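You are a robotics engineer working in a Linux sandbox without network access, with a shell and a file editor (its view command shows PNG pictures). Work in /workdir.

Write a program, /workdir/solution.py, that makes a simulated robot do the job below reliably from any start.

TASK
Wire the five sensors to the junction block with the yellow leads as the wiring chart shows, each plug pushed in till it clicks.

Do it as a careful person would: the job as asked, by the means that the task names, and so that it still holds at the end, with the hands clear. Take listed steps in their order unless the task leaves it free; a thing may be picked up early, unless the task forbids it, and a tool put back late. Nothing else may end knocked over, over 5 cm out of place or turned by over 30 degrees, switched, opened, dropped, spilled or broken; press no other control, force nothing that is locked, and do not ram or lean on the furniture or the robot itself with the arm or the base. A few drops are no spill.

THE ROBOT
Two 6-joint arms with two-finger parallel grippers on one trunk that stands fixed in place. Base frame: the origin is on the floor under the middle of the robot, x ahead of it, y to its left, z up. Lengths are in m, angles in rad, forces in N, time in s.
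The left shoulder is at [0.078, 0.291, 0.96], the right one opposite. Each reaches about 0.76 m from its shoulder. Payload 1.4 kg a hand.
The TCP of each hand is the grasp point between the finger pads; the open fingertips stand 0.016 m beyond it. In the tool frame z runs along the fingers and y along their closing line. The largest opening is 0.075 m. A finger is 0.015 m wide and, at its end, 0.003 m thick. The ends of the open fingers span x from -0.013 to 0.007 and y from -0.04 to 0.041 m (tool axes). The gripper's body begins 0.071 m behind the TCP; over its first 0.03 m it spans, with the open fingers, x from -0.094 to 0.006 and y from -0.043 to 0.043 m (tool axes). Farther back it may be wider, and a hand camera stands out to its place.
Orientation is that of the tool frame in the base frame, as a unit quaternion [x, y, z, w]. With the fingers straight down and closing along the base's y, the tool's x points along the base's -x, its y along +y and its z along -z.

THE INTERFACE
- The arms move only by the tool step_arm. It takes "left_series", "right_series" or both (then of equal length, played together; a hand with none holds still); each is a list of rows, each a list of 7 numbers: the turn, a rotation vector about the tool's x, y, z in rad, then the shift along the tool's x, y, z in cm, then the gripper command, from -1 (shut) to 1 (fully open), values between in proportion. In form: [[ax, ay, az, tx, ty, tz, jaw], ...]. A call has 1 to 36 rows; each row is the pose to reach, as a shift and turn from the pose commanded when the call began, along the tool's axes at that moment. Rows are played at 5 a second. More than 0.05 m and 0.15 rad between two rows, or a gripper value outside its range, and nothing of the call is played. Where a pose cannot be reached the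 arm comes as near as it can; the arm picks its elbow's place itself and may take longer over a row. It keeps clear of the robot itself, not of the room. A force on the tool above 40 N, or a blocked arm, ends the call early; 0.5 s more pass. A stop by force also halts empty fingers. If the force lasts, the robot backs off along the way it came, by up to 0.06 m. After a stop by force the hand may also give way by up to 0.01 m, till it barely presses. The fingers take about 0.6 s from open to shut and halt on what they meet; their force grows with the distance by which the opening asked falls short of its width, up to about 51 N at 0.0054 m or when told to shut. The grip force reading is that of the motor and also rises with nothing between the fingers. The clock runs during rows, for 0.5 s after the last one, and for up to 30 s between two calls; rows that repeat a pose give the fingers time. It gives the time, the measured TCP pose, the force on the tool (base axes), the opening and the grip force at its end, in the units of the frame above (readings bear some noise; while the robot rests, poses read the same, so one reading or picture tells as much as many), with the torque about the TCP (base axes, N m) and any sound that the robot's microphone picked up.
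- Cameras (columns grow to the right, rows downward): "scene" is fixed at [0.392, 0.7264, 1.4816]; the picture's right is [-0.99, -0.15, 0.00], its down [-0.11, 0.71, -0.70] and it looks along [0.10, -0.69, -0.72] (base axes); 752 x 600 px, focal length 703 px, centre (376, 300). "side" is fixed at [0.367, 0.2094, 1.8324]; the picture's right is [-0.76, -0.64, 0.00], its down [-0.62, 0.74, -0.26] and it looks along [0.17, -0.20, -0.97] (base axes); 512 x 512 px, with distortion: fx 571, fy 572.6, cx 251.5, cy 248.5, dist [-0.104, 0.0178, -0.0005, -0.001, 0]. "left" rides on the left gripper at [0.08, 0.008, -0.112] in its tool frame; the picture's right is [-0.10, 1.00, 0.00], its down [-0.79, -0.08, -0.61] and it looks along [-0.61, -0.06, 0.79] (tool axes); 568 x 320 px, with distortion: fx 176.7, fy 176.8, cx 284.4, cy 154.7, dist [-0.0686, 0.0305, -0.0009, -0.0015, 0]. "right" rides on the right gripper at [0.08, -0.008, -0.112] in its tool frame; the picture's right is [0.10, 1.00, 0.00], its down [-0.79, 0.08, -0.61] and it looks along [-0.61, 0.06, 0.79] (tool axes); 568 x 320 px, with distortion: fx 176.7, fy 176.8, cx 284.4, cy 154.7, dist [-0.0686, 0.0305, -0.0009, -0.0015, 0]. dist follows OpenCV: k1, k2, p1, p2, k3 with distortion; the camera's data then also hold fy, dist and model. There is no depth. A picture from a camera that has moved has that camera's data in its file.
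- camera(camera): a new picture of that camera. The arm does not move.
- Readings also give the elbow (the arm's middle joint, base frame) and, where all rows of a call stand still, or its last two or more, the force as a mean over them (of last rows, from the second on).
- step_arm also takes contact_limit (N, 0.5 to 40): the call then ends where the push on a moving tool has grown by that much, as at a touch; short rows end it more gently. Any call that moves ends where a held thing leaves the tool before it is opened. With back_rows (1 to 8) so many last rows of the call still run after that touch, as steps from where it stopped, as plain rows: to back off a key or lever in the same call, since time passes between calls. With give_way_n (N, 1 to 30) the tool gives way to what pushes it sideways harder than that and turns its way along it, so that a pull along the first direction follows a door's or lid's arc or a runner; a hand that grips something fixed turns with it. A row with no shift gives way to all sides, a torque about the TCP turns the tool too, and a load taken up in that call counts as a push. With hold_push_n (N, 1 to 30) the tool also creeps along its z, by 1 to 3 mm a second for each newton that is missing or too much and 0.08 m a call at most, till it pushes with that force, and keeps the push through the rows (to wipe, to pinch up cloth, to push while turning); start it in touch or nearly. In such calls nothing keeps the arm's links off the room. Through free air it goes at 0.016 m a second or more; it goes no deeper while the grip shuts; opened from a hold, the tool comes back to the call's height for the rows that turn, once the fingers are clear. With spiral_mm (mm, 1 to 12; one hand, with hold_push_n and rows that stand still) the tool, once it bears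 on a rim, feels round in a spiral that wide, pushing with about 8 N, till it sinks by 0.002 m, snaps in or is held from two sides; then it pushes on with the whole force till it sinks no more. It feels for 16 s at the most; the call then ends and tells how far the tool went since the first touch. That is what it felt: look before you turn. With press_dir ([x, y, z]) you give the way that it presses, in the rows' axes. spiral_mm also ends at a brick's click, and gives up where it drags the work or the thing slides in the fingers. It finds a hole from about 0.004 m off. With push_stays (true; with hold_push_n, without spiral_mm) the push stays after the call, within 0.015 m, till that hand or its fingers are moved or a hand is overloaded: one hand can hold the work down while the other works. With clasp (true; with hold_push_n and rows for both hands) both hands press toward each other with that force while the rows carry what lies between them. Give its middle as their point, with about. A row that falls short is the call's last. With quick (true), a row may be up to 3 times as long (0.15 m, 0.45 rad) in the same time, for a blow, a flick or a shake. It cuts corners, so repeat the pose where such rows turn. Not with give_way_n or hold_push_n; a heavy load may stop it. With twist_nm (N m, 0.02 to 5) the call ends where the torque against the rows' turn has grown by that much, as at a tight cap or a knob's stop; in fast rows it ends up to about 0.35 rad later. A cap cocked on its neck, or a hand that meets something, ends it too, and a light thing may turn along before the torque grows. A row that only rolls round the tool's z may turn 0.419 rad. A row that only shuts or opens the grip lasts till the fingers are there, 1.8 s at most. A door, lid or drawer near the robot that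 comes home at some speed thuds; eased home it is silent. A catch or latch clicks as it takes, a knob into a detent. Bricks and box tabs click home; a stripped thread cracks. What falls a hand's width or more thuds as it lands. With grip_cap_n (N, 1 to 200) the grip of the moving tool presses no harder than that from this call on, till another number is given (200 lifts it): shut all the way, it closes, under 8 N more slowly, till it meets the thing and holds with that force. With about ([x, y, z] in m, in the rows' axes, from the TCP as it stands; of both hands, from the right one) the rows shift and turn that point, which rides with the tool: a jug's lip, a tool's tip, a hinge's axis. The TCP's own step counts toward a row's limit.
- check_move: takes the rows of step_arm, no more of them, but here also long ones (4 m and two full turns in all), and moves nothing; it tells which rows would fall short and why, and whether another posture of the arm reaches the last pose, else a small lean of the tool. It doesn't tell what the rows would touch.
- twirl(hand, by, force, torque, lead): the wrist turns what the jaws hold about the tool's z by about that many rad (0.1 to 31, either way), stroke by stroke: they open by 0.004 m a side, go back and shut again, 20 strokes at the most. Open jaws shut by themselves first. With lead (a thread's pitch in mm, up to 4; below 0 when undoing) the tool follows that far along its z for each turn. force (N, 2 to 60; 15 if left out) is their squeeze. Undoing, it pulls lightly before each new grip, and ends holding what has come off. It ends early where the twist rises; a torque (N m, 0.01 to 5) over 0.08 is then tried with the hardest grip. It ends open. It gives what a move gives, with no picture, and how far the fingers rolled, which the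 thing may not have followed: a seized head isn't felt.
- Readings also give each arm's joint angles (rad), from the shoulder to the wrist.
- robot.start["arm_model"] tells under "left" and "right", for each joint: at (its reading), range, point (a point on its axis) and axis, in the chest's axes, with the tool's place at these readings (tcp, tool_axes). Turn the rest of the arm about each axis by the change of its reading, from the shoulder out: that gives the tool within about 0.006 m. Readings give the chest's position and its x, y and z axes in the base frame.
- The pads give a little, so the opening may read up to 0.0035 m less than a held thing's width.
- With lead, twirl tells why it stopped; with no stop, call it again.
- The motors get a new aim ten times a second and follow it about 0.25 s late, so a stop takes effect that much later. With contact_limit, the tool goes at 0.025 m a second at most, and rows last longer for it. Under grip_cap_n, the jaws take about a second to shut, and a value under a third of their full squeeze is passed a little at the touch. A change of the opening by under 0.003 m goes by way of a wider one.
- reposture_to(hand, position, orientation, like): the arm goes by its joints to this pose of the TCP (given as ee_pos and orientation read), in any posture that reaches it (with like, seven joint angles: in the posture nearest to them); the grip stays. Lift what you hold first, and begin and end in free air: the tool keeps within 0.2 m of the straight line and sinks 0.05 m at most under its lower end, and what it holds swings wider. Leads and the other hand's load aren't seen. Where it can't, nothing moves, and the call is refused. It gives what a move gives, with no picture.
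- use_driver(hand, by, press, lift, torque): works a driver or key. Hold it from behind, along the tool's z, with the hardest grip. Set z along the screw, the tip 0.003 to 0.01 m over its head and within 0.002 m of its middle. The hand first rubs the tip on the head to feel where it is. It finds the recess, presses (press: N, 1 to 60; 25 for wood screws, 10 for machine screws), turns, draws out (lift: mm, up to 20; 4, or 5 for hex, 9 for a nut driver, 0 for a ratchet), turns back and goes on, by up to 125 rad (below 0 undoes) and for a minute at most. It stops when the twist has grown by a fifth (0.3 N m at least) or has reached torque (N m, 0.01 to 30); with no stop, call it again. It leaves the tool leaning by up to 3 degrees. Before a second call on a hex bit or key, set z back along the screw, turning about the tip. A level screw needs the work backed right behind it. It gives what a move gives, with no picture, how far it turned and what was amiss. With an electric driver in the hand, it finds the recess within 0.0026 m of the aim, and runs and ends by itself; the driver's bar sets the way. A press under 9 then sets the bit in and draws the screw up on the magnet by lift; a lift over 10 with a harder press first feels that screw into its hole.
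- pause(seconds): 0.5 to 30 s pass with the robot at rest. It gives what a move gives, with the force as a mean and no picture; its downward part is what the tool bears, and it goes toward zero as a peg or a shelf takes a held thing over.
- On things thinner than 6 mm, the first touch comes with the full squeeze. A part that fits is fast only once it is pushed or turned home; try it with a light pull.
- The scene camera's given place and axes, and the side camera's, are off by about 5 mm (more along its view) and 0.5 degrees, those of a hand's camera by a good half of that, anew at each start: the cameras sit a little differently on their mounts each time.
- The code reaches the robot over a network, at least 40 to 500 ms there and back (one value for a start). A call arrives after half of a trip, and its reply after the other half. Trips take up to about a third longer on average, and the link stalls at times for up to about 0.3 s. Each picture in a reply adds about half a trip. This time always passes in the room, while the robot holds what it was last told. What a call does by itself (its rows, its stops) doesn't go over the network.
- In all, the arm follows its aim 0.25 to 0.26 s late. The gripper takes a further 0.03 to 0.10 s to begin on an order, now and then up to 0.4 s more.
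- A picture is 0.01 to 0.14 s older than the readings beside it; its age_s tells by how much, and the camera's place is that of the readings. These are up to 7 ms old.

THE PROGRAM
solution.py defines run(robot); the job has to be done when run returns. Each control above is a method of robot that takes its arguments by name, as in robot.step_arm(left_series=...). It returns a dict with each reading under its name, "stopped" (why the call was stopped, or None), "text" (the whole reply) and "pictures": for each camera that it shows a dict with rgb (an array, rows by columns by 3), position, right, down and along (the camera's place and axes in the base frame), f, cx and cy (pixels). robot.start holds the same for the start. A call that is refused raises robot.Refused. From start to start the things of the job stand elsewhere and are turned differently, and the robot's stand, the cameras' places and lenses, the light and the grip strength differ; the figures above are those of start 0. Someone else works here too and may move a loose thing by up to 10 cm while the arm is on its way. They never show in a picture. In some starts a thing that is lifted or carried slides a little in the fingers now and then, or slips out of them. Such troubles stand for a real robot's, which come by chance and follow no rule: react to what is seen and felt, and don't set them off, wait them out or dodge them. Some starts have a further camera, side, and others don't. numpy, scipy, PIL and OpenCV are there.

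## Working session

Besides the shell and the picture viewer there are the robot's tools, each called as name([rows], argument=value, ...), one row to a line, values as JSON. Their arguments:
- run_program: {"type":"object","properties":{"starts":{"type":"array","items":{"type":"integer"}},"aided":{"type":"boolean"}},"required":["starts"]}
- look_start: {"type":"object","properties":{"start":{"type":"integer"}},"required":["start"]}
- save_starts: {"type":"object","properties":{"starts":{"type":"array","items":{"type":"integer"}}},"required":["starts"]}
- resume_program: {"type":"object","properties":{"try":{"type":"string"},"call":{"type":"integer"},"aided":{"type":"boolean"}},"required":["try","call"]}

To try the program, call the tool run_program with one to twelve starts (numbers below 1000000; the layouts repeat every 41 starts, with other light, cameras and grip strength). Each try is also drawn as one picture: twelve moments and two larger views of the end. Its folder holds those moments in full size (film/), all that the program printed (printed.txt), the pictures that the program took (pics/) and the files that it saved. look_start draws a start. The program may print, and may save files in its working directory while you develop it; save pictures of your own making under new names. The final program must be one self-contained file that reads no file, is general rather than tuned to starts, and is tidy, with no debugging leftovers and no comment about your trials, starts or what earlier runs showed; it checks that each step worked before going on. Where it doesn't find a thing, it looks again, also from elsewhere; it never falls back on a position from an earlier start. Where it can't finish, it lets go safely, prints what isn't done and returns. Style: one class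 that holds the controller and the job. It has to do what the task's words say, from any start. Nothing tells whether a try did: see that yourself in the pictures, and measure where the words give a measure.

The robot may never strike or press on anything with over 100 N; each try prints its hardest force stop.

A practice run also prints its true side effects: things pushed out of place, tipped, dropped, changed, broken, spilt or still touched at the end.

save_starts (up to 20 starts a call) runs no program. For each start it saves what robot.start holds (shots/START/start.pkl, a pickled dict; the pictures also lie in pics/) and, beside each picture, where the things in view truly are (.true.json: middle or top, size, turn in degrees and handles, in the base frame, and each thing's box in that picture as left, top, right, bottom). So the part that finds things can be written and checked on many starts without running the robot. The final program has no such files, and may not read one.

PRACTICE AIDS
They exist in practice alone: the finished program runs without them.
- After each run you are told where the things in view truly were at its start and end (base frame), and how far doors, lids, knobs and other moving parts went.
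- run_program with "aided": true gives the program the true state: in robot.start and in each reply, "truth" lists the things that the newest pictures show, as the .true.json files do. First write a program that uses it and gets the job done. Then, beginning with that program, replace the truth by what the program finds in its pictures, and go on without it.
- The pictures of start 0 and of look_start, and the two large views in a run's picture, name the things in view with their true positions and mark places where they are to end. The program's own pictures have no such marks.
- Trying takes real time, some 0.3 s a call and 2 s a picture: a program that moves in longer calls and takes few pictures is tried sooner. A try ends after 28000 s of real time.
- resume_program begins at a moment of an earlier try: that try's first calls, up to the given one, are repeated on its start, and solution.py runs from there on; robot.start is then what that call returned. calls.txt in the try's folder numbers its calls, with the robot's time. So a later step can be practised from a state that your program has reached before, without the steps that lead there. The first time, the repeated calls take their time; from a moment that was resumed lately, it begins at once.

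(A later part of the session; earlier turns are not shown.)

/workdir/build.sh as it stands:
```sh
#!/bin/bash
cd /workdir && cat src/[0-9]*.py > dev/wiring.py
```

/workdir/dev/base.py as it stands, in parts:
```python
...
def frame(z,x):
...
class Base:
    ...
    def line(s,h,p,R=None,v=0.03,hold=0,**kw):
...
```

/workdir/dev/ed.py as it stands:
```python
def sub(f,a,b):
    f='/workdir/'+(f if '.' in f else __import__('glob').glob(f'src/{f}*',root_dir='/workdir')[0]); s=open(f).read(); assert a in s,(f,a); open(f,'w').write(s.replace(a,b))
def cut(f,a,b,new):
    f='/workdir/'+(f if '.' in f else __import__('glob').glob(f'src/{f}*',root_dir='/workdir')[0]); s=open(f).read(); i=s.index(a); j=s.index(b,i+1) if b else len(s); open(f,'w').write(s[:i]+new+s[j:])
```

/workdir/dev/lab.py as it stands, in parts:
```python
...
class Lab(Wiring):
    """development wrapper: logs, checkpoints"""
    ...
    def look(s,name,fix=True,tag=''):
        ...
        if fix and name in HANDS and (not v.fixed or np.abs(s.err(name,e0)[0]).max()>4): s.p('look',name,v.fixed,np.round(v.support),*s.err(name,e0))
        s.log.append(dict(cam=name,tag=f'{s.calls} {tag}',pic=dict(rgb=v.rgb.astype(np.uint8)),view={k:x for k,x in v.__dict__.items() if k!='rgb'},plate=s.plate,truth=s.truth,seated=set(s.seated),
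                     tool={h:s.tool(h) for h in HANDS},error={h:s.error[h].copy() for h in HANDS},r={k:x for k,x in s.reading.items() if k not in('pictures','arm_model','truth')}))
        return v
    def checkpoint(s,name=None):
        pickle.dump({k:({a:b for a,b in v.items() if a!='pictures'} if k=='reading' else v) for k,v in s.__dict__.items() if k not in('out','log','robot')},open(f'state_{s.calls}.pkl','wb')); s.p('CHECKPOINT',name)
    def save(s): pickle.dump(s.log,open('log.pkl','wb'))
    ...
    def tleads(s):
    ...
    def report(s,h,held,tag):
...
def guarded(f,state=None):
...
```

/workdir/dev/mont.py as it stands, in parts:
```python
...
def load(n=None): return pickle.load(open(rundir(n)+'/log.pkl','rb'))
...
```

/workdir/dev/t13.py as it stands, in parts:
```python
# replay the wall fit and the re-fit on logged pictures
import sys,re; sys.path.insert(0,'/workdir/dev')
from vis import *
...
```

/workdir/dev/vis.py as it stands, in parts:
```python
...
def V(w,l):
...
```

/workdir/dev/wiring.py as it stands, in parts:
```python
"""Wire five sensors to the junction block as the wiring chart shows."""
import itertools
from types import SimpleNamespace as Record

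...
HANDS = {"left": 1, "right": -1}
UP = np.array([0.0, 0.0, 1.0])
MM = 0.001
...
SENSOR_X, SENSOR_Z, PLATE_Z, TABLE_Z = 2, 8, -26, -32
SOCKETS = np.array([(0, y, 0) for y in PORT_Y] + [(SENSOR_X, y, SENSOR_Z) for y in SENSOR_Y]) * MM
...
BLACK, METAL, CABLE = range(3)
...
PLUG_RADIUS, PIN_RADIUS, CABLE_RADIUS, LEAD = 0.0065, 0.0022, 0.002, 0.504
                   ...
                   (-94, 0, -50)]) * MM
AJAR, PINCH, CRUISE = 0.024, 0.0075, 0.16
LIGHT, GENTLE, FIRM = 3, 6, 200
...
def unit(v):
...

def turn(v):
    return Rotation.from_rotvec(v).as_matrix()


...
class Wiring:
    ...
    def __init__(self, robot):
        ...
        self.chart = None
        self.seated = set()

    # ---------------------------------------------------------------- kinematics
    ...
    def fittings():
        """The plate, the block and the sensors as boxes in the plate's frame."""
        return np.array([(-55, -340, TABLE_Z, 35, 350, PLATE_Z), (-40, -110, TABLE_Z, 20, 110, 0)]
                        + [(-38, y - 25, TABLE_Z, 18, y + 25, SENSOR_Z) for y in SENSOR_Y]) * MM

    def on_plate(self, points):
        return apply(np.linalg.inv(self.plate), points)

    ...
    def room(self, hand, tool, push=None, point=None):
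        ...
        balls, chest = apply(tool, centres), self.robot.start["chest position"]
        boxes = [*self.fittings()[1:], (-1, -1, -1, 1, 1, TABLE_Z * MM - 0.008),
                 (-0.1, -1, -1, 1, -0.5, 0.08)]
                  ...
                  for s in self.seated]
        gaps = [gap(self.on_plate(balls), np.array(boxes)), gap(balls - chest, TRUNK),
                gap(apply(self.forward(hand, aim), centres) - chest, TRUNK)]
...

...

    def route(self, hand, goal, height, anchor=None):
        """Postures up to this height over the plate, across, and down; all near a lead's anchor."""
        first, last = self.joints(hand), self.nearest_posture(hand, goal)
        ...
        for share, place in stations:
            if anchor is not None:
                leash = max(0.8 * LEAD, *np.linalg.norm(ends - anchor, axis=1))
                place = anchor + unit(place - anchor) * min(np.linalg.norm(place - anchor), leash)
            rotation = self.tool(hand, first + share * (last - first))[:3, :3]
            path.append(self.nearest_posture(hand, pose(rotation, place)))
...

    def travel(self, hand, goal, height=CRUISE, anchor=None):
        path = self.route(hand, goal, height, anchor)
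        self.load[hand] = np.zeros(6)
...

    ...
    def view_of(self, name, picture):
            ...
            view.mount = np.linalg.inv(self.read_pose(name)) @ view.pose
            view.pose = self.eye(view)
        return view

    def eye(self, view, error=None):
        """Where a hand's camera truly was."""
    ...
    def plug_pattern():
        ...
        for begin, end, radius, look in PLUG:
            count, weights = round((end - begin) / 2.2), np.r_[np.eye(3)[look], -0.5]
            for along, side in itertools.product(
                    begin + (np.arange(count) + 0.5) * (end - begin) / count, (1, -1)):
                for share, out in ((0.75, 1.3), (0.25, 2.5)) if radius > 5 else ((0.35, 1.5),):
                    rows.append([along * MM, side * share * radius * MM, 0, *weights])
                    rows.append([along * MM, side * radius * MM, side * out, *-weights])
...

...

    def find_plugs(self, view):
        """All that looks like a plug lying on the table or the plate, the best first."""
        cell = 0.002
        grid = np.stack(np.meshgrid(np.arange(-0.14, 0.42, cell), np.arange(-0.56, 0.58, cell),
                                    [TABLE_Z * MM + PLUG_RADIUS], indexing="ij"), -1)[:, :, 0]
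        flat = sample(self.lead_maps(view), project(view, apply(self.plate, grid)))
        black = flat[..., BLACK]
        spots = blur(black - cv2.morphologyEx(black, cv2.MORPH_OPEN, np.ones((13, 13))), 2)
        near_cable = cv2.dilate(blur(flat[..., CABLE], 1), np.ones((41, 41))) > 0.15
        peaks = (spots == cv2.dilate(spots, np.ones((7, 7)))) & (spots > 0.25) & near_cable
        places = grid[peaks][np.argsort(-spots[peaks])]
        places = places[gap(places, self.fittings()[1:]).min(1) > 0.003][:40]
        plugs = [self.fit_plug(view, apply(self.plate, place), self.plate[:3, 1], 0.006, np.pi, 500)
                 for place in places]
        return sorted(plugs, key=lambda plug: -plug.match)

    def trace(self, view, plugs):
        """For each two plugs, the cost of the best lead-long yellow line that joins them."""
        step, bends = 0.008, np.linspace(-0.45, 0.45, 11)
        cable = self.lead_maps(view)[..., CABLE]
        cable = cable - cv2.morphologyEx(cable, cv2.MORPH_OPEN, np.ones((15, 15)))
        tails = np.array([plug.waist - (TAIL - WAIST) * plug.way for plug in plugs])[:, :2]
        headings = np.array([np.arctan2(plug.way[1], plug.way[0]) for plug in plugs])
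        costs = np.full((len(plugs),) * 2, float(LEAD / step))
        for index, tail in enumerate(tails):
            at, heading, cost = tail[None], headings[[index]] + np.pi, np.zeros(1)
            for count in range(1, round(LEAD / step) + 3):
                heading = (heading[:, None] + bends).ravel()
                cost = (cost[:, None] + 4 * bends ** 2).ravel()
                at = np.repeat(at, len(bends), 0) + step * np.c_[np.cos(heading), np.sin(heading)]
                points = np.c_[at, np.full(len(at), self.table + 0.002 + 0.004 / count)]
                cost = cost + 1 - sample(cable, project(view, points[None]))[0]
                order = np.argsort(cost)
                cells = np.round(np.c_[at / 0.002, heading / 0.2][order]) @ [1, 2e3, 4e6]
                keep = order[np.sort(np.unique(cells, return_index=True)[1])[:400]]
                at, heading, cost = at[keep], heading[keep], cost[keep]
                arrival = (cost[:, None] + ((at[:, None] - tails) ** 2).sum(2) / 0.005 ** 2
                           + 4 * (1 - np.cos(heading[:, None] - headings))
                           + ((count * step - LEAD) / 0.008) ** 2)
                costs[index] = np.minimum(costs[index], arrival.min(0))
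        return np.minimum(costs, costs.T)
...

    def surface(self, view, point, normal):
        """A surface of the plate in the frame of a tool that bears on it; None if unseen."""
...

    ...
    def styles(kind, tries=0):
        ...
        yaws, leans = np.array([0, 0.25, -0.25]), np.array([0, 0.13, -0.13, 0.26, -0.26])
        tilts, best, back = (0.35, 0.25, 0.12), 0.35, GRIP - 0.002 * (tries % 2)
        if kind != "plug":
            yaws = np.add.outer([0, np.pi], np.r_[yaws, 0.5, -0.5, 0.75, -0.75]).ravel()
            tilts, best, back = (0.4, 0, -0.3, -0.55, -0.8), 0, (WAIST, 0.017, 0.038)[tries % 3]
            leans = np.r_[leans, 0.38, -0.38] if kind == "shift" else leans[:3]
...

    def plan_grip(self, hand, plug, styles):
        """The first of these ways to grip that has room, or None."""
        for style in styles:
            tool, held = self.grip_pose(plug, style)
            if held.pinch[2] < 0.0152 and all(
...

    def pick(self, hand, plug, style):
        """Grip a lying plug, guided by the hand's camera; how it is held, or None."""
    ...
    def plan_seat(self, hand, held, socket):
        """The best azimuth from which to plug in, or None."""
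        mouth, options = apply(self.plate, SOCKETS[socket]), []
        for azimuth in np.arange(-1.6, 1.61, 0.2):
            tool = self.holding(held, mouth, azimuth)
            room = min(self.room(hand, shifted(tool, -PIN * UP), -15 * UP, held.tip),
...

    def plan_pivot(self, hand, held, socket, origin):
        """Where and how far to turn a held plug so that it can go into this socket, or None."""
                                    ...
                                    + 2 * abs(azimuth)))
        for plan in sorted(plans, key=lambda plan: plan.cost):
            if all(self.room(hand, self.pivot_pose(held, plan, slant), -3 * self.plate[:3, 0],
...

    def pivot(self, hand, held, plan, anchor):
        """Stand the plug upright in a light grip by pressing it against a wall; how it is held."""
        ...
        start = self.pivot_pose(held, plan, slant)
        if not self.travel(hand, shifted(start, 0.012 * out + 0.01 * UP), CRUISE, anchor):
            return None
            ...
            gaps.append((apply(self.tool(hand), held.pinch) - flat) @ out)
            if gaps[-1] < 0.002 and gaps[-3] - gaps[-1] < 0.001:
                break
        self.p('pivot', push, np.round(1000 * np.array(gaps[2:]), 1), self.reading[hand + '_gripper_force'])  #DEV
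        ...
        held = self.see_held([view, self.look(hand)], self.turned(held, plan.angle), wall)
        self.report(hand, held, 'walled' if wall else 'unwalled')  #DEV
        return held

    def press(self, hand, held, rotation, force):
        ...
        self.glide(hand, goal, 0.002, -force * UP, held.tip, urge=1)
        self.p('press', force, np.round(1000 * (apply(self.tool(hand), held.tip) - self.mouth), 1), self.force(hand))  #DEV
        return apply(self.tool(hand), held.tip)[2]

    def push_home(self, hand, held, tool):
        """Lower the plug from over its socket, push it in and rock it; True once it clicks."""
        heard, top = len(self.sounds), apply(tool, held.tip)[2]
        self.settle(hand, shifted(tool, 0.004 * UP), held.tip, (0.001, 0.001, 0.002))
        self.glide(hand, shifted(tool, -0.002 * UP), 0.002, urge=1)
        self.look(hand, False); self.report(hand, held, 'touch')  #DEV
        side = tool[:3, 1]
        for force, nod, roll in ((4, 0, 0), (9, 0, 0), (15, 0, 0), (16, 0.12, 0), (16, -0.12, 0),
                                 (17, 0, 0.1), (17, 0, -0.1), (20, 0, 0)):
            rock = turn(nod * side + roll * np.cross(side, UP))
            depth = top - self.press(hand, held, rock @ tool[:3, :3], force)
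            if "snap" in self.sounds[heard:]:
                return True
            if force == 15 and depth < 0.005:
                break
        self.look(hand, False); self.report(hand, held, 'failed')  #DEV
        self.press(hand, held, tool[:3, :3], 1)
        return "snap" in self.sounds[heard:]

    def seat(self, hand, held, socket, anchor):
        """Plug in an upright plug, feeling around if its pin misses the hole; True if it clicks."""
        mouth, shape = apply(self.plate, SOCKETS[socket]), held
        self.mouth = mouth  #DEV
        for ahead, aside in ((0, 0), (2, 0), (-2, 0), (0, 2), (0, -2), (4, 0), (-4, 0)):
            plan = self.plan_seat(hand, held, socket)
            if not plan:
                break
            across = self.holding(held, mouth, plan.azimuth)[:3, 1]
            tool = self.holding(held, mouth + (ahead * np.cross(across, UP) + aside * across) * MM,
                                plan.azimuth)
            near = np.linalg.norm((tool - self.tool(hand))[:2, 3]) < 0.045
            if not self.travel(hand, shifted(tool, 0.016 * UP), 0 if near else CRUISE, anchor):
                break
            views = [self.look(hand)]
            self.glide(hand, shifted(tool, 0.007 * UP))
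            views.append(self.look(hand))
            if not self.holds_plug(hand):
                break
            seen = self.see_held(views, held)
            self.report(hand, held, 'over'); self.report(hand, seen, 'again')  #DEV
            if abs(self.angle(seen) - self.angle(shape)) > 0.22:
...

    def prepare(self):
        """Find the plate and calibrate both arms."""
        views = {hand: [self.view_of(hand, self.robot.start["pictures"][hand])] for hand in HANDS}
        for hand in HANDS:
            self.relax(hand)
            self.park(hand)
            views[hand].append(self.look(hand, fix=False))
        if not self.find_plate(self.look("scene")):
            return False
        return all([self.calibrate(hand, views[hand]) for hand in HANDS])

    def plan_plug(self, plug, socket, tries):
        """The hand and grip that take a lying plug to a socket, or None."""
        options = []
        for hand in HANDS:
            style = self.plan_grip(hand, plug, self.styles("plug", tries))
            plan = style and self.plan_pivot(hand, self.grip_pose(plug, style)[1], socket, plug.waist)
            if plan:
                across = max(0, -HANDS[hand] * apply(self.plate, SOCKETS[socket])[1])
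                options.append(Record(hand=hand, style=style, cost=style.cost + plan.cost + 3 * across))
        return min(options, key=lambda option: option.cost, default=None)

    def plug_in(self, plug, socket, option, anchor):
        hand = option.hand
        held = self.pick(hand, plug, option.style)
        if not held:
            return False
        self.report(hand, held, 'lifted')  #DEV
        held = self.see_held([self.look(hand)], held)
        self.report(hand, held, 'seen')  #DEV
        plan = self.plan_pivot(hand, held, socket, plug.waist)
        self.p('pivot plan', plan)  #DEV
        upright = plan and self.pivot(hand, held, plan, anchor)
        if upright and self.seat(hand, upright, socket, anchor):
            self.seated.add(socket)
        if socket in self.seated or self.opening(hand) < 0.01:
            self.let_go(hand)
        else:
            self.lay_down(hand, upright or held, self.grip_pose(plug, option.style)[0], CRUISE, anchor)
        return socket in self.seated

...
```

```bash
cd /workdir && cat > /tmp/e2.py <<'E'
import sys; sys.path.insert(0,'/workdir/dev')
from ed import *
sub('00','import itertools\n','import functools\nimport itertools\n')
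sub('00','AJAR, PINCH, CRUISE = 0.024,','AJAR, PINCH, CRUISE = 0.022,')
sub('00','''def turn(v):''','''def distance(a, b):
    return np.linalg.norm(np.subtract(a, b), axis=-1)


def turn(v):''')
sub('00','''        self.seated = set()
''','''        self.cameras = {}
        self.wiring = {}
        self.seated = set()
        self.layout = None
''')
sub('15','(-40, -110, TABLE_Z, 20, 110, 0)','(-40, -110, TABLE_Z, 22, 110, 0)')
sub('15','TABLE_Z, 18, y + 25','TABLE_Z, 20, y + 25')
sub('20','''    def route(self, hand, goal, height, anchor=None):
        """Postures up to this height over the plate, across, and down; all near a lead's anchor."""''','''    def route(self, hand, goal, height):
        """Postures up to this height over the plate, across, and down."""''')
cut('20','            if anchor is not None:','            rotation = self.tool','')
sub('20','''height=CRUISE, anchor=None):
        path = self.route(hand, goal, height, anchor)''','''height=CRUISE):
        path = self.route(hand, goal, height)''')
sub('30','''            view.pose = self.eye(view)
        return view
''','''            view.pose = self.eye(view)
        view.pose = self.cameras.get(name, view.pose)
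        return view
''')
sub('40','''                    rows.append([along * MM, side * share * radius * MM, 0, *weights])''','''                    rows.append([along * MM, side * share * radius * MM, 0, *weights + covered])''')
sub('40','''np.r_[np.eye(3)[look], -0.5]
''','''np.r_[np.eye(3)[look], -0.5]
            covered = 0.3 * np.eye(4)[CABLE] * (radius > 5)
''')
cut('40','    def find_plugs',None,'''    def find_plugs(self, view):
        """All that looks like a plug lying on the table or the plate."""
        cell = 0.002
        grid = np.stack(np.meshgrid(np.arange(-0.14, 0.42, cell), np.arange(-0.56, 0.58, cell),
                                    [TABLE_Z * MM + PLUG_RADIUS], indexing="ij"), -1)[:, :, 0]
        flat = sample(self.lead_maps(view), project(view, apply(self.plate, grid)))
        black = flat[..., BLACK]
        spots = blur(black - cv2.morphologyEx(black, cv2.MORPH_OPEN, np.ones((17, 17))), 2)
        near_cable = cv2.dilate(blur(flat[..., CABLE], 1), np.ones((41, 41))) > 0.15
        peaks = (spots == cv2.dilate(spots, np.ones((5, 5)))) & (spots > 0.25) & near_cable
        eye, plugs = self.on_plate(view.pose[:3, 3]), []
        for place in grid[peaks][np.argsort(-spots[peaks])]:
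            ray = place + np.arange(0, 0.08, 0.003)[:, None] * (eye - place) / (eye - place)[2]
            if gap(ray, self.obstacles()).min() > 0.001 and len(plugs) < 40:
                ray = apply(self.plate, ray)
                waist = ray[2 if self.ground(ray[2]) > self.table else 0]
                plugs.append(self.fit_plug(view, waist, self.plate[:3, 1], 0.007, np.pi, 700))
        return plugs

    def trace(self, view, plugs):
        """Follow the yellow line from each plug's tail.

        Gives the cost of the best lead-long line between each two plugs, and each plug's own line.
        """
        step, bends = 0.008, np.linspace(-0.45, 0.45, 11)
        _, _, cable, valid = np.moveaxis(self.lead_maps(view), 2, 0)
        cable = cable - cv2.morphologyEx(cable, cv2.MORPH_OPEN, np.ones((15, 15)))
        toll = valid - cable + 0.35 * (1 - valid)
        tails = np.array([plug.waist - (TAIL - WAIST) * plug.way for plug in plugs])[:, :2]
        headings = np.array([np.arctan2(plug.way[1], plug.way[0]) for plug in plugs])
        costs, lines = np.full((len(plugs),) * 2, float(LEAD / step)), []
        for index, tail in enumerate(tails):
            paths, heading, cost = tail[None, None], headings[[index]] + np.pi, np.zeros(1)
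            for count in range(1, round(LEAD / step) + 3):
                heading = (heading[:, None] + bends).ravel()
                cost = (cost[:, None] + 4 * bends ** 2).ravel()
                at = (np.repeat(paths[:, -1], len(bends), 0)
                      + step * np.c_[np.cos(heading), np.sin(heading)])
                points = np.c_[at, np.full(len(at), self.table + 0.002 + 0.004 / count)]
                cost = cost + sample(toll, project(view, points[None]), 0.35)[0]
                order = np.argsort(cost)
                cells = np.round(np.c_[at / 0.002, heading / 0.2][order]) @ [1, 2e3, 4e6]
                keep = order[np.sort(np.unique(cells, return_index=True)[1])[:400]]
                at, heading, cost = at[keep], heading[keep], cost[keep]
                paths = np.hstack([paths[keep // len(bends)], at[:, None]])
                arrival = (cost[:, None] + ((at[:, None] - tails) ** 2).sum(2) / 0.005 ** 2
                           + 4 * (1 - np.cos(heading[:, None] - headings))
                           + ((count * step - LEAD) / 0.008) ** 2)
                costs[index] = np.minimum(costs[index], arrival.min(0))
                if count == 28:
                    lines.append(Record(cost=cost[0], points=np.c_[
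                        paths[0], np.full(count + 1, self.table + CABLE_RADIUS)]))
        return np.minimum(costs, costs.T), lines
''')
sub('15','''    def on_plate(self''','''    def obstacles(self):
        """The block, the sensors and the seated plugs as boxes in the plate's frame."""
        return np.vstack([self.fittings()[1:]] + [
            np.tile(SOCKETS[s], 2) + np.array([-5, -5, 0, 5, 5, 40]) * MM for s in self.seated])

    def on_plate(self''')
cut('15','        boxes = [*self.fittings()[1:]','        gaps = [','''        boxes = [*self.obstacles(), (-1, -1, -1, 1, 1, TABLE_Z * MM - 0.008),
                 (-0.1, -1, -1, 1, -0.5, 0.08)]
''')
open('/workdir/src/60_survey.py','w').write('''
    # ------------------------------------------------------------ telling the leads apart

    def mouth(self, socket):
        return apply(self.plate, SOCKETS[socket])

    def loose_plugs(self, views, count):
        """The count best plugs that these views show, each plug once."""
        for view in views:
            view.plugs = getattr(view, "plugs", None) or self.find_plugs(view)
        plugs = []
        for plug in sorted((p for view in views for p in view.plugs), key=lambda p: -p.match):
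            bodies = [other.waist + np.arange(-0.02, 0.021, 0.005)[:, None] * other.way
                      for other in plugs]
            if plug.match > 0.25 and all(distance(b, plug.waist).min() > 0.0095 for b in bodies):
                plugs.append(Record(**vars(plug), socket=None, checked=False))
        for plug, old in itertools.product(plugs, self.layout.ends if self.layout else []):
            if old.checked and distance(plug.waist, old.waist) < 0.012 and plug.way @ old.way < -0.9:
                plug.waist, plug.way, plug.checked = old.waist, old.way, True
        return plugs[:count]

    def remembered(self, ends):
        """What the last survey says against each two of these ends being one lead's."""
        if not self.layout:
            return 0
        apart = distance([[end.waist] for end in ends], [old.waist for old in self.layout.ends])
        stayed = apart < 0.012
        moves = np.where(stayed, 0, 1 + 30 * apart + 6 * stayed.any(0) + 6 * stayed.any(1)[:, None])
        costs = (moves[:, None, :, None] + moves[None, :, None, :] + self.layout.regrets / 2)
        return np.minimum(costs.min((2, 3)), 14)

    @staticmethod
    def regrets(costs, count):
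        """For each two ends, how much dearer the cheapest count pairs get if they are a pair."""
        @functools.lru_cache(None)
        def best(free, pairs):
            if pairs == 0 or len(free) < 2 * pairs:
                return 1e6 * pairs
            first, rest = min(free), free - {min(free)}
            return min(best(rest, pairs),
                       *(costs[first, other] + best(rest - {other}, pairs - 1) for other in rest))

        ends = range(len(costs))
        totals = costs + [[best(frozenset(ends) - {a, b}, count - 1) if a != b else 1e6
                           for b in ends] for a in ends]
        return totals - totals.min()

    def sort_out(self, views):
        """The loose plugs and the seated ends of unfinished leads, each with its mate if seen."""
        unfinished = [pair for pair in self.wiring.items() if not set(pair) <= self.seated]
        plugs = self.loose_plugs(views, len(SOCKETS) - len(self.seated) + 2)
        if not plugs:
            return None
        ends = plugs + [Record(waist=self.mouth(s), socket=s, checked=False)
                        for s, _ in unfinished if s in self.seated]
        traces, lines = zip(*(self.trace(view, plugs) for view in views))
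        loose, known = len(plugs), len(ends)
        costs = np.full((known + 2,) * 2, 10.0)
        costs[:loose, :loose] = np.minimum(np.mean(traces, 0) + np.min(traces, 0), 44) / 2
        places = np.array([end.waist for end in ends])
        costs[:known, :known] += (self.remembered(ends)
                                  + 100 * (distance(places[:, None], places) > LEAD + 0.07))
        for plug, own in zip(plugs, zip(*lines)):
            plug.line = min(own, key=lambda line: line.cost)
        doubts = np.array([70 * max(0.5 - plug.match, 0) + 0.5 * plug.line.cost for plug in plugs]
                          + [-1000] * (known - loose) + [24, 24])
        regrets = self.regrets(costs + doubts + doubts[:, None], min(len(unfinished), known + 2) // 2)
        for end, row, doubt in zip(ends, regrets, doubts):
            end.real = row.min() < 1e-6
            end.mate = ends[row.argmin()] if end.real and row.argmin() < known else None
            end.margin, end.doubt = np.sort(row)[1], doubt
        sure = sum(bool(end.mate) and end.doubt < 12 and (end.socket is None or end.margin > 6)
                   for end in ends) == len(unfinished)
        return Record(ends=ends, regrets=regrets[:known, :known], sure=sure, views=views)

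    def look_over(self, hand):
        """Views of a hand's half of the table from above."""
        views = []
        for y in (0.32, 0.1):
            place = apply(self.plate, [0.05, y * HANDS[hand], CRUISE])
            self.jaw[hand] = 0.075
            self.travel(hand, pose(axes((0.1, 0, -1), (-1, 0, 0)), place))
            views.append(self.look(hand))
        self.park(hand)
        return views

    def survey(self, closely):
        """See how the leads lie, from the fixed cameras and where needed from the hands."""
        for hand in HANDS:
            self.park(hand)
        views = [self.look(name) for name in self.cameras]
        layout = None if closely else self.sort_out(views)
        if not (layout and layout.sure):
            layout = self.sort_out(views + self.look_over("left") + self.look_over("right"))
        self.layout = layout
''')
E
python3 /tmp/e2.py && cat > /tmp/e3.py <<'E'
import sys; sys.path.insert(0,'/workdir/dev')
from ed import *
sub('50','''tilts, best, back = (0.35, 0.25, 0.12), 0.35, GRIP - 0.002 * (tries % 2)''','''tilts, best, back = (0.35, 0.25, 0.12), 0.35, GRIP''')
sub('50','''(WAIST, 0.017, 0.038)[tries % 3]''','''(WAIST, 0.017, 0.036)[tries % 3]''')
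sub('50','''        for style in styles:
''','''        for style in styles if distance(plug.waist[:2], self.links[hand].foot[:2]) < 0.72 else ():
''')
cut('50','    def pick(','    # ----','''    def lower(self, hand, goal):
        """Bring the fingertips down to the table in this pose."""
        self.settle(hand, shifted(goal, 0.013 * UP), np.zeros(3), (0.0015, 0.0015, 0.004))
        self.glide(hand, shifted(goal, -0.002 * UP), 0.004)
        if self.tool(hand)[2, 3] > goal[2, 3] + 0.002:
            # A finger stands on a cable or on the plate's edge: draw it in and go on down.
            self.p('high', *self.err(hand, goal))  #DEV
            self.set_jaw(hand, self.jaw[hand] - 0.006, grip_cap_n=GENTLE)
            self.glide(hand, shifted(goal, -0.004 * UP), 0.004)
        self.p('landed', *self.err(hand, goal), self.force(hand))  #DEV

    def pinch(self, hand, goal):
        """Shut the fingers on the flats of a lying plug; True if they hold it."""
        self.set_jaw(hand, PINCH, rows=6, grip_cap_n=GENTLE)
        self.p('gentle', self.opening(hand), *self.err(hand, goal))  #DEV
        if self.opening(hand) > 0.0133:
            # They have met its ribs or another cable: grip higher and slide down on it.
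            self.set_jaw(hand, AJAR)
            self.glide(hand, shifted(goal, 0.004 * UP))
            self.set_jaw(hand, PINCH, rows=6)
            self.p('gentle again', self.opening(hand), *self.err(hand, goal))  #DEV
            self.set_jaw(hand, PINCH, rows=3, grip_cap_n=LIGHT)
            self.glide(hand, goal, 0.002, -9 * UP, urge=1)
            self.glide(hand, goal, urge=1)
            self.p('slid', self.opening(hand), *self.err(hand, goal))  #DEV
        self.set_jaw(hand, PINCH, rows=3, grip_cap_n=FIRM)
        self.p('shut', self.opening(hand), self.reading[hand + '_gripper_force'], *self.err(hand, goal))  #DEV
        return self.holds_plug(hand)

    def pick(self, hand, plug, style):
        """Grip a lying plug, guided by the hand's camera; how it is held, or None."""
        def goal(height):
            return shifted(self.grip_pose(plug, style)[0], height * UP)

        self.jaw[hand] = (AJAR + 0.016 * abs(np.sin(style.yaw))) / abs(np.cos(style.yaw))
        if not self.travel(hand, goal(0.06)):
            return None
        planned = plug.way
        for height, reach, swing in ((0.025, 0.014, np.pi), (0.013, 0.006, 0.3)):
            seen = self.fit_plug(self.look(hand), plug.waist, plug.way, reach, swing, 9000)
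            self.p('pick fit', self.on_plate(seen.waist), seen.way, seen.match)  #DEV
            if seen.match < 0.25:
                return None
            plug.waist, plug.way, plug.checked = seen.waist, seen.way, True
            if plug.way @ planned < 0.8 or self.room(hand, goal(0)) < -0.002:
                return None
            self.glide(hand, goal(height))
        self.lower(hand, goal(0))
        if not self.pinch(hand, goal(0)):
            self.let_go(hand)
            return None
        held = self.grip_pose(plug, style)[1]
        held.tip = held.tip + held.way * ((goal(0) - self.tool(hand))[:3, 3] @ plug.way)
        self.glide(hand, goal(0.03), 0.01)
        return held

    def pick_cable(self, hand, spot, style):
        """Grip a cable that lies on the table; how it is held, or None."""
        goal, held = self.grip_pose(spot, style)
        self.jaw[hand] = 0.028 / abs(np.cos(style.yaw))
        if not self.travel(hand, shifted(goal, 0.05 * UP)):
            return None
        self.look(hand)
        self.lower(hand, goal)
        self.glide(hand, goal, push=-3 * UP, urge=1)
        self.set_jaw(hand, 0, rows=6, grip_cap_n=2 * GENTLE)
        self.glide(hand, shifted(goal, 0.02 * UP), 0.01)
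        self.p('cable', self.opening(hand)); self.look(hand, False)  #DEV
        if self.opening(hand) < MM:
            self.let_go(hand)
            return None
        return held

    def lay_down(self, hand, held, goal, height):
        """Put what the hand holds on the table, in a pose as for gripping it there."""
        goal = shifted(goal, max(self.table + 0.004 - apply(goal, held.tip)[2], MM) * UP)
        if self.travel(hand, shifted(goal, 0.025 * UP), height):
            self.glide(hand, goal, 0.008)
        self.let_go(hand)

    def let_go(self, hand):
        self.glide(hand, self.tool(hand), urge=1)
        self.set_jaw(hand, max(AJAR, self.opening(hand) + 0.012), rows=3, grip_cap_n=FIRM)
        self.glide(hand, shifted(self.tool(hand), 0.04 * UP), 0.01)

''')
sub('50','''        mouth, options = apply(self.plate, SOCKETS[socket]), []''','''        options = []''')
sub('50','''self.holding(held, mouth, azimuth)''','''self.holding(held, self.mouth(socket), azimuth)''')
cut('50','    def plan_pivot','        for plan in sorted(plans','''    def plan_pivot(self, hand, held, socket):
        """Where and how far to turn a held plug so that it can go into this socket, or None."""
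        plans, walls = [], WALLS[abs(WALLS[:, 1] - SOCKETS[socket, 1]) < 0.2]
        for angle in (0.6, 0.48, 0.38, 0.28, 0.18):
            seat = self.plan_seat(hand, self.turned(held, angle + 0.05), socket)
            for spot, azimuth in itertools.product(walls, (0, 0.25, -0.25) if seat else ()):
                crowd = sum(np.exp(-((spot[1] - SOCKETS[s, 1]) / 0.06) ** 2) for s in self.seated)
                plans.append(Record(spot=apply(self.plate, spot), azimuth=azimuth, angle=angle,
                                    cost=seat.cost + abs(angle - 0.4) + 0.5 * crowd
                                    + 2 * abs(azimuth) + 1.5 * abs(spot[1] - SOCKETS[socket, 1])))
''')
sub('50','def pivot(self, hand, held, plan, anchor)','def pivot(self, hand, held, plan)')
sub('50','0.012 * out + 0.01 * UP), CRUISE, anchor)','0.012 * out + 0.01 * UP))')
sub('50','''            if gaps[-1] < 0.002 and gaps[-3] - gaps[-1] < 0.001:
''','''            if gaps[-1] < -0.0043 or (gaps[-1] < 0.0005 and gaps[-2] - gaps[-1] < 0.0012):
''')
sub('50','''        self.report(hand, held, 'walled' if wall else 'unwalled')  #DEV
        return held''','''        self.report(hand, held, 'walled' if wall else 'unwalled')  #DEV
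        return held if held.match > 0.14 else None''')
sub('50','- self.mouth), 1)','- self.at_mouth), 1)')
cut('50','    def push_home',None,'''    def push_home(self, hand, held, tool):
        """Lower the plug from over its socket, push it in and rock it; True once it clicks."""
        heard, top = len(self.sounds), apply(tool, held.tip)
        for _ in range(3):
            self.settle(hand, shifted(tool, 0.004 * UP), held.tip, (0.0007, 0.0007, 0.002), 3)
            self.look(hand)
            if distance(apply(self.tool(hand), held.tip)[:2], top[:2]) < MM:
                break
        self.glide(hand, shifted(tool, -0.002 * UP), 0.002, urge=1)
        self.look(hand, False); self.report(hand, held, 'touch')  #DEV
        side, depths = tool[:3, 1], []
        for force, nod, roll in ((4, 0, 0), (9, 0, 0), (15, 0, 0), (16, 0.12, 0), (16, -0.12, 0),
                                 (17, 0, 0.1), (17, 0, -0.1), (20, 0, 0)):
            rock = turn(nod * side + roll * np.cross(side, UP))
            depths.append(top[2] - self.press(hand, held, rock @ tool[:3, :3], force))
            if "snap" in self.sounds[heard:]:
                return True
            if force == 15 and depths[2] < 0.005 and depths[2] - depths[0] < 0.002:
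                break
        self.look(hand, False); self.report(hand, held, 'failed')  #DEV
        self.press(hand, held, tool[:3, :3], 1)
        return "snap" in self.sounds[heard:]

    def seat(self, hand, held, socket):
        """Plug in an upright plug, feeling around if its pin misses the hole; True if it clicks."""
        def over(plan, ahead, aside):
            tool = self.holding(held, self.mouth(socket), plan.azimuth)
            return shifted(tool, (ahead * np.cross(tool[:3, 1], UP) + aside * tool[:3, 1]) * MM)

        for offset in ((0, 0), (-2, 0), (2, 0), (-4, 0), (0, 2), (0, -2), (4, 0)):
            plan = self.plan_seat(hand, held, socket)
            if not plan:
                break
            tool = over(plan, *offset)
            near = distance(tool[:2, 3], self.tool(hand)[:2, 3]) < 0.045
            if not self.travel(hand, shifted(tool, 0.016 * UP), 0 if near else CRUISE):
                break
            views = [self.look(hand)]
            self.glide(hand, shifted(tool, 0.008 * UP))
            seen = self.see_held(views + [self.look(hand)], held)
            self.report(hand, held, 'over'); self.report(hand, seen, 'again')  #DEV
            if not self.holds_plug(hand) or seen.match < 0.14:
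                break
            if distance(seen.tip, held.tip) > 0.003:
                held, plan = seen, self.plan_seat(hand, seen, socket)
                if not plan:
                    break
                tool = over(plan, 0, 0)
                self.glide(hand, shifted(tool, 0.01 * UP))
            if self.push_home(hand, held, tool):
                return True
            self.glide(hand, shifted(self.tool(hand), 0.018 * UP), 0.005)
        return False
''')
cut('70','    def prepare',None,'''    def prepare(self):
        """Find the plate, and calibrate both arms and the fixed cameras on it."""
        start = {name: self.view_of(name, picture)
                 for name, picture in self.robot.start["pictures"].items()}
        views = {hand: [start[hand]] for hand in HANDS}
        for hand in HANDS:
            self.relax(hand)
            self.park(hand)
            views[hand].append(self.look(hand, fix=False))
        fixed = [self.look(name) for name in ("scene", "side") if name in start]
        if not any(self.find_plate(view) for view in fixed + list(start.values())):
            return False
        for view in fixed:
            found = self.register(view, np.diag([0.008, 0.008, 0.012] + [0.012] * 3) ** 2)
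            if found:
                self.cameras[view.name] = view.pose @ nudge(found[0])
        return all([self.calibrate(hand, views[hand]) for hand in HANDS])

    def clutter(self, places):
        """How much lies on the table around each of these places for a plug."""
        around = np.array(list(itertools.product(np.arange(-0.04, 0.031, 0.005),
                                                 np.arange(-0.024, 0.025, 0.003))))
        points = [place.waist + around @ [place.way, np.cross(UP, place.way)] for place in places]
        black, _, cable, valid = sum(sample(self.lead_maps(view), project(view, points)).mean(1)
                                     for view in self.layout.views).T
        return (black + cable + 0.01) / (valid + 0.05)

    def open_spots(self, plug, height):
        """Spots on the table beside the plate that a plug's lead is long enough for."""
        spots = apply(self.plate, [(x, y, TABLE_Z * MM + height) for x in (0.085, 0.11, 0.14, 0.17)
                                   for y in np.arange(-0.36, 0.41, 0.04)])
        return spots[distance(spots, plug.mate.waist) < max(
            0.88 * LEAD, distance(plug.waist, plug.mate.waist) - 0.02 * bool(plug.mate.socket))]

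    def plan_place(self, hand, style, plug, socket):
        """A clear place where a hand can lay a plug so that it can be taken to its socket."""
        plain = self.styles("plug")[0]
        style = Record(**{**vars(style), "lean": 0, "yaw": np.pi * round(style.yaw / np.pi)})
        places = [Record(waist=spot, way=turn(angle * UP) @ self.plate[:3, 0])
                  for spot in self.open_spots(plug, PLUG_RADIUS)
                  for angle in np.radians(np.arange(75, 286, 15))]
        held = self.grip_pose(places[0], plain)[1]
        able = [other for other in HANDS if self.plan_pivot(other, held, socket)]
        for place, clutter in zip(places, self.clutter(places)):
            place.cost = (4 * distance(place.waist, plug.waist) + 10 * clutter
                          - 0.3 * place.way @ (plug.way + unit(place.waist - plug.mate.waist)))
        for place in sorted(places, key=lambda place: place.cost):
            place.goal = self.grip_pose(place, style)[0]
            askew = [Record(waist=place.waist, way=turn(a * UP) @ place.way) for a in (0.3, -0.3)]
            if self.room(hand, place.goal) > 0.004 and any(
                    all(self.room(other, self.grip_pose(p, plain)[0]) > 0.005 for p in askew)
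                    for other in able):
                return place
        return None

    def plug_in(self, plug, socket, tries):
        """Take a lying plug to its socket. None if there is no way to, else whether it clicked."""
        options = []
        for hand in HANDS:
            style = self.plan_grip(hand, plug, self.styles("plug"))
            plan = style and self.plan_pivot(hand, self.grip_pose(plug, style)[1], socket)
            if plan:
                across = max(0, -HANDS[hand] * self.mouth(socket)[1])
                options.append((style.cost + plan.cost + 3 * across, hand, style))
        if not options:
            return None
        _, hand, style = sorted(options)[tries // 4 % len(options)]
        self.p('PLUG', socket, self.on_plate(plug.waist), plug.way, (hand, style.yaw, style.tilt, style.lean))  #DEV
        held = self.pick(hand, plug, style)
        if not held:
            return False
        self.report(hand, held, 'lifted')  #DEV
        view, height = self.look(hand), 0.02
        held = self.see_held([view], held)
        self.report(hand, held, 'seen'); self.p('draped', self.draped(view, held))  #DEV
        plan = self.plan_pivot(hand, held, socket)
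        self.p('pivot plan', plan)  #DEV
        if plan and held.match > 0.14:
            slack = 0.1 * ramp(distance(plug.waist, plug.mate.waist), 0.3, 0.45)
            self.glide(hand, shifted(self.tool(hand), 0.1 * UP), 0.035) if not slack else self.travel(
                hand, shifted(self.tool(hand), 0.14 * UP + slack * unit(plug.mate.waist - plug.waist)), -1)
            upright, height = self.pivot(hand, held, plan), CRUISE
            if upright and self.seat(hand, upright, socket):
                self.seated.add(socket)
            held, plug.waist = upright or self.turned(held, plan.angle), self.mouth(socket)
        if socket in self.seated or self.opening(hand) < 0.009:
            self.let_go(hand)
        else:
            self.put_aside(hand, held, style, plug, socket, height)
        return socket in self.seated
''')
E
python3 /tmp/e3.py
```

```text
(no output)
```

```bash
cd /workdir && cat > /tmp/e4.py <<'E'
import sys; sys.path.insert(0,'/workdir/dev')
from ed import *
sub('60','''            end.margin, end.doubt = np.sort(row)[1], doubt
''','''            end.margin, end.doubt = np.sort(row)[1], doubt
            end.other, end.tied = (end.mate or end).waist, (end.mate or end).socket is not None
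''')
sub('50','''        for offset in ((0, 0), (-2''','''        self.at_mouth = self.mouth(socket)  #DEV
        for offset in ((0, 0), (-2''')
sub('45','''    def surface(''','''    def draped(self, view, held):
        """How much of a held plug's front a cable hides."""
        points = [[held.tip - along * held.way + [0, across, 0] for across in (-0.003, 0, 0.003)]
                  for along in np.arange(PIN, WAIST, 0.002)]
        pixels = project(view, points, self.camera_in_hand(view))
        return sample(self.lead_maps(view), pixels)[..., CABLE].mean()

    def surface(''')
cut('70','    def open_spots','    def plan_place','''    def open_spots(self, plug, height):
        """Spots on the table beside the plate that a plug's lead is long enough for."""
        spots = apply(self.plate, [(x, y, TABLE_Z * MM + height) for x in (0.085, 0.11, 0.14, 0.17)
                                   for y in np.arange(-0.36, 0.41, 0.04)])
        return spots[distance(spots, plug.other) < LEAD * (0.88 if plug.tied else 1.1)]

''')
sub('70','unit(place.waist - plug.mate.waist)','unit(place.waist - plug.other)')
cut('70','''        if plan and held.match > 0.14:''',None,'''        if plan and held.match > 0.14:
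            self.lift(hand, plug)
            upright, height = self.pivot(hand, held, plan), CRUISE
            held = upright or self.turned(held, plan.angle)
            if upright and self.seat(hand, upright, socket):
                self.seated.add(socket)
                self.let_go(hand)
                plug.waist, plug.checked = self.mouth(socket), False
                return True
        place = self.plan_place(hand, style, plug, socket) or Record(
            waist=plug.waist, goal=self.grip_pose(plug, style)[0])
        self.p('ASIDE', self.on_plate(place.waist), self.opening(hand))  #DEV
        self.lay_down(hand, held, place.goal, height)
        plug.waist, plug.checked = place.waist, False
        return False

    def lift(self, hand, plug):
        """Lift a plug toward its lead's other end, so that this stays where it is."""
        slack = 0.1 * ramp(distance(plug.waist, plug.other), 0.3, 0.45)
        self.travel(hand, shifted(self.tool(hand), 0.14 * UP + slack * unit(plug.other - plug.waist)),
                    -np.inf)

    def shift(self, plug, socket, tries):
        """Take a plug to a better place. None if there is no way to, else whether it was done."""
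        styles = {hand: self.plan_grip(hand, plug, self.styles("shift", tries)) for hand in HANDS}
        for hand in sorted((hand for hand in HANDS if styles[hand]), key=lambda h: styles[h].cost):
            place = self.plan_place(hand, styles[hand], plug, socket)
            if place:
                self.p('SHIFT', self.on_plate(plug.waist), hand, styles[hand], self.on_plate(place.waist), place.way)  #DEV
                held = self.pick(hand, plug, styles[hand])
                if held:
                    self.lay_down(hand, held, place.goal, 0.02)
                    plug.waist, plug.checked = place.waist, False
                return bool(held)
        return None

    def plan_drag(self, hand, plug, spot, styles):
        """The pose to which to pull a spot of a plug's cable, so that it follows into the open."""
        places = []
        for waist in self.open_spots(plug, CABLE_RADIUS):
            way = unit((plug.waist - waist) * [1, 1, 0])
            pull = distance(plug.waist, waist) - spot.length
            end = self.on_plate(waist + spot.length * way)
            if pull > 0.03:
                places.append(Record(waist=waist, way=way, cost=abs(end[0] - 0.11) + 0.25 * pull))
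        for place in sorted(places, key=lambda place: place.cost)[:12]:
            style = self.plan_grip(hand, place, styles)
            if style:
                return self.grip_pose(place, style)[0]
        return None

    def drag(self, plug, _, tries):
        """Pull a plug out by its cable. None if there is no way to, else whether it was done."""
        line = plug.line.points
        spots = [Record(waist=line[k], way=unit(line[k - 1] - line[k + 1]),
                        length=distance(line[k], plug.waist))
                 for k in range(2 + tries % 3, len(line) - 1, 3)]
        costs = self.clutter(spots) + [2 * spot.length for spot in spots]
        for index, hand in itertools.product(np.argsort(costs), HANDS):
            style = self.plan_grip(hand, spots[index], self.styles("cable"))
            goal = style and self.plan_drag(hand, plug, spots[index], [
                other for other in self.styles("cable") if abs(other.yaw - style.yaw) < 1.6])
            if goal is not None:
                self.p('DRAG', self.on_plate(plug.waist), hand, style, self.on_plate(spots[index].waist), self.on_plate(goal[:3, 3]))  #DEV
                held = self.pick_cable(hand, spots[index], style)
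                if held:
                    self.lay_down(hand, held, goal, -0.01)
                    plug.checked = False
                return bool(held)
        return None

    def next_plugs(self):
        """The plugs that may go in next, each with its socket.

        A begun lead is finished first. The inner sensors and the leads nearest to the block come
        before the others, which the loops of the finished leads then leave in the open.
        """
        plugs = [end for end in self.layout.ends if end.real and end.socket is None]
        if any(end.socket is not None for end in self.layout.ends) or not plugs:
            return [(plug, self.wiring[plug.mate.socket]) for plug in plugs if plug.tied]
        sensor = min(set(SENSORS) - self.seated, key=lambda s: abs(SOCKETS[s, 1]))
        first = min(plugs, key=lambda plug: (not plug.mate) + np.sum(
            np.abs(self.on_plate([plug.waist, plug.other])) @ [1, 0.25, 0]))
        lead = sorted(filter(None, (first, first.mate)),
                      key=lambda plug: plug.waist[1] * SOCKETS[sensor, 1])
        return list(zip(lead, (self.wiring[sensor], sensor)))

    def advance(self, tries, failures):
        """Do one step toward the next click; True if it worked. Failures bring other steps first."""
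        plugs = self.next_plugs()[::-1 if failures // 4 % 2 else 1]
        steps = [(step, plug) for plug in plugs for step in (self.plug_in, self.shift)]
        steps += [(self.drag, plug) for plug in plugs]
        first = (None, None, self.shift, self.drag)[failures % 4]
        for step, (plug, socket) in sorted(steps, key=lambda entry: entry[0] != first):
            done = step(plug, socket, tries)
            if done is not None:
                return done
        return False

    def wire(self):
        """Plug in lead after lead, for as long as that makes headway."""
        tries = failures = 0
        while tries < 18 and len(self.seated) < len(SOCKETS):
            self.survey(closely=failures > 1)
            before = len(self.seated)
            failures = 0 if self.layout and self.advance(tries, failures) else failures + 1
            tries = 0 if len(self.seated) > before else tries + 1
''')
sub('00','WALLS = ','PORTS, SENSORS = range(5), range(5, 10)\nWALLS = ')
sub('dev/lab.py','''    def checkpoint(s''','''    def survey(s,closely):
        for h in HANDS: s.park(h)
        s.checkpoint(); super().survey(closely)
    def sort_out(s,views):
        t=time.time(); lay=super().sort_out(views)
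        if lay: s.p('survey',len(views),'sure' if lay.sure else 'UNSURE',s.judge(lay,[l['truth'] for l in s.log[-len(views):] if l['truth']]),f'{time.time()-t:.0f}s')
        else: s.p('survey none')
        return lay
    def judge(s,lay,truths):
        """compare a layout with the truth"""
        P={}
        for k,tr in enumerate(truths):
            s.truth=tr; lead=None; n=0
            for t in tr:
                if t['name']=='sensor lead': lead=np.array(t['centre']); n=0
                if t['name']=='sensor plug':
                    n+=1; c=apply(s.own(),t['centre']); key=next((q for q in P if distance(q,c)<0.004),tuple(c))
                    if P.get(key) is None: P[key]=lead if n<3 else None
        out=[]
        def near(e):
            c=e.waist+(0.013*UP if e.socket is not None else 0.0055*e.way); q=min(P,key=lambda q:distance(q,c)); return q if distance(q,c)<0.014 else None
        for i,e in enumerate(lay.ends):
            xy='%.0f,%.0f'%tuple(1000*s.on_plate(e.waist)[:2])
            if e.socket is not None: out.append(f'margin {e.margin:.0f}')
            elif e.real and (e.doubt>8 or not e.mate): out.append(f'{xy}:m{e.match:.2f}l{e.line.cost:.0f}'+('' if e.mate else ' single'))
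            if P and e.real:
                a=near(e)
                if a is None: out.append(f'FALSE {xy}')
                elif e.mate and near(e.mate) and id(e)<id(e.mate):
                    la,lb=P[a],P[near(e.mate)]
                    if la is not None and lb is not None and distance(la,lb)>0.004: out.append(('NOTE WRONGMATE' if e.tied or e.socket is not None else 'swap')+f' {xy} {e.margin:.0f}')
        return ' '.join(out)
    def checkpoint(s''')
sub('dev/lab.py',"if k=='reading' else v)","if k=='reading' else Record(**{**vars(v),'views':[]}) if k=='layout' and v else v)")
sub('dev/lab.py',"if k!='rgb'}","if k not in('rgb','maps')}")
open('/workdir/dev/sol_job.py','w').write('''import sys; sys.path.insert(0,'/workdir/dev')
from lab import *
def job(w):
    if w.plate is None: w.p(w.prepare(),list(w.cameras))
    for a,b in [(7,0),(8,4),(6,3),(5,1),(9,2)]: w.wiring[a]=b; w.wiring[b]=a
    w.wire()
    for h in HANDS: w.park(h)
    for c in w.cameras: w.look(c,tag='end')
    w.p('END',sorted(w.seated)); print(sorted(w.seated))
run=guarded(job)
''')
open('/workdir/dev/t14.py','w').write('''# replay surveys on logged pictures
import sys; sys.path.insert(0,'/workdir/dev')
from vis import *
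import lab as LB, os
os.chdir('/workdir/tmp')
for r in sys.argv[1:]:
    L=[l for l in load(r) if l['cam'] in('scene','side') and l['plate'] is not None]
    w=LB.Lab(Record(start=pickle.load(open('/workdir/shots/0/start.pkl','rb')),Refused=None)); grp=[]
    for a,b in [(7,0),(8,4),(6,3),(5,1),(9,2)]: w.wiring[a]=b; w.wiring[b]=a
    for l in L:
        v=V(w,l)
        if v.name not in w.cameras:
            f=w.register(v,np.diag([0.008,0.008,0.012]+[0.012]*3)**2); w.cameras[v.name]=f and v.pose@nudge(f[0]); print(v.name,bool(f),np.round(v.support))
        v.pose=w.cameras[v.name]; grp.append((v,l))
        if v.name=='scene':
            new=l['seated']-w.seated; w.seated=l['seated']; w.truth=l['truth']
            if new and w.layout:
                T=[p.c for q in w.tleads() for p in q]; gone=[e for e in w.layout.ends if e.real and e.socket is None and distance(T,e.waist).min()>0.012]; s=min(new)
                if gone: min(gone,key=lambda e:e.waist[1]*SOCKETS[w.wiring[s],1] if s<5 else -e.tied).waist=w.mouth(s)
            vs=[v for v,_ in grp if v.pose is not None and (v.name=='scene' or not os.environ.get('NOSIDE'))]; t=time.time(); lay=w.layout=Wiring.sort_out(w,vs)
            print(r,l['tag'],len(w.seated),len(lay.ends),lay.sure,w.judge(lay,[l['truth'] for _,l in grp]),f'{time.time()-t:.0f}s'); grp=[]
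''')
E
python3 /tmp/e4.py && ./build.sh && cp dev/sol_job.py solution.py && (NOSIDE=1 python3 dev/t14.py 25_18 25_7 > tmp/a.txt & python3 dev/t14.py 25_18 25_7 > tmp/b.txt; wait; cat tmp/a.txt tmp/b.txt)
```

```text
side False [ 9. 69.]
scene True [101. 125.]
25_18 23 survey 0 11 True  2s
25_18 68 survey 1 12 True margin 19 2s
25_18 114 survey 2 10 True  2s
25_18 161 survey 3 8 True margin 22 1s
25_18 210 survey 4 7 True  1s
25_18 256 survey 5 7 True margin 20 1s
25_18 273 survey 5 8 True margin 24 1s
25_18 410 survey 6 6 True  1s
25_18 456 survey 7 5 True 109,179:m0.35l2 margin 9 1s
25_18 615 survey 7 6 True margin 14 1s
25_18 650 survey 7 5 False margin 0 0s
side True [ 92. 110.]
scene True [ 86. 121.]
25_7 23 survey 0 11 True  1s
25_7 91 survey 1 11 True margin 21 1s
25_7 132 survey 2 10 True  1s
25_7 203 survey 3 10 True margin 21 1s
25_7 250 survey 4 8 True  1s
25_7 292 survey 5 8 True margin 18 1s
25_7 310 survey 5 8 True margin 24 1s
25_7 450 survey 5 7 True 133,163:m0.41l5 margin 13 1s
25_7 467 survey 5 7 True 183,213:m0.38l1 margin 18 1s
side False [ 9. 69.]
scene True [101. 125.]
25_18 23 survey 0 11 True  2s
25_18 68 survey 1 12 True margin 19 2s
25_18 114 survey 2 10 True  2s
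25_18 161 survey 3 8 True margin 22 1s
25_18 210 survey 4 7 True  1s
25_18 256 survey 5 7 True margin 20 1s
25_18 273 survey 5 8 True margin 24 1s
25_18 410 survey 6 6 True  1s
25_18 456 survey 7 5 True 109,179:m0.35l2 margin 9 1s
25_18 615 survey 7 6 True margin 14 1s
25_18 650 survey 7 5 False margin 0 1s
side True [ 92. 110.]
scene True [ 86. 121.]
25_7 23 survey 0 11 True  3s
25_7 91 survey 1 11 True margin 21 3s
25_7 132 survey 2 10 True  2s
25_7 203 survey 3 10 True margin 21 2s
25_7 250 survey 4 8 True  1s
25_7 292 survey 5 8 True margin 18 1s
25_7 310 survey 5 8 True margin 24 1s
25_7 450 survey 5 7 True margin 18 1s
25_7 467 survey 5 7 True margin 18 1s
```

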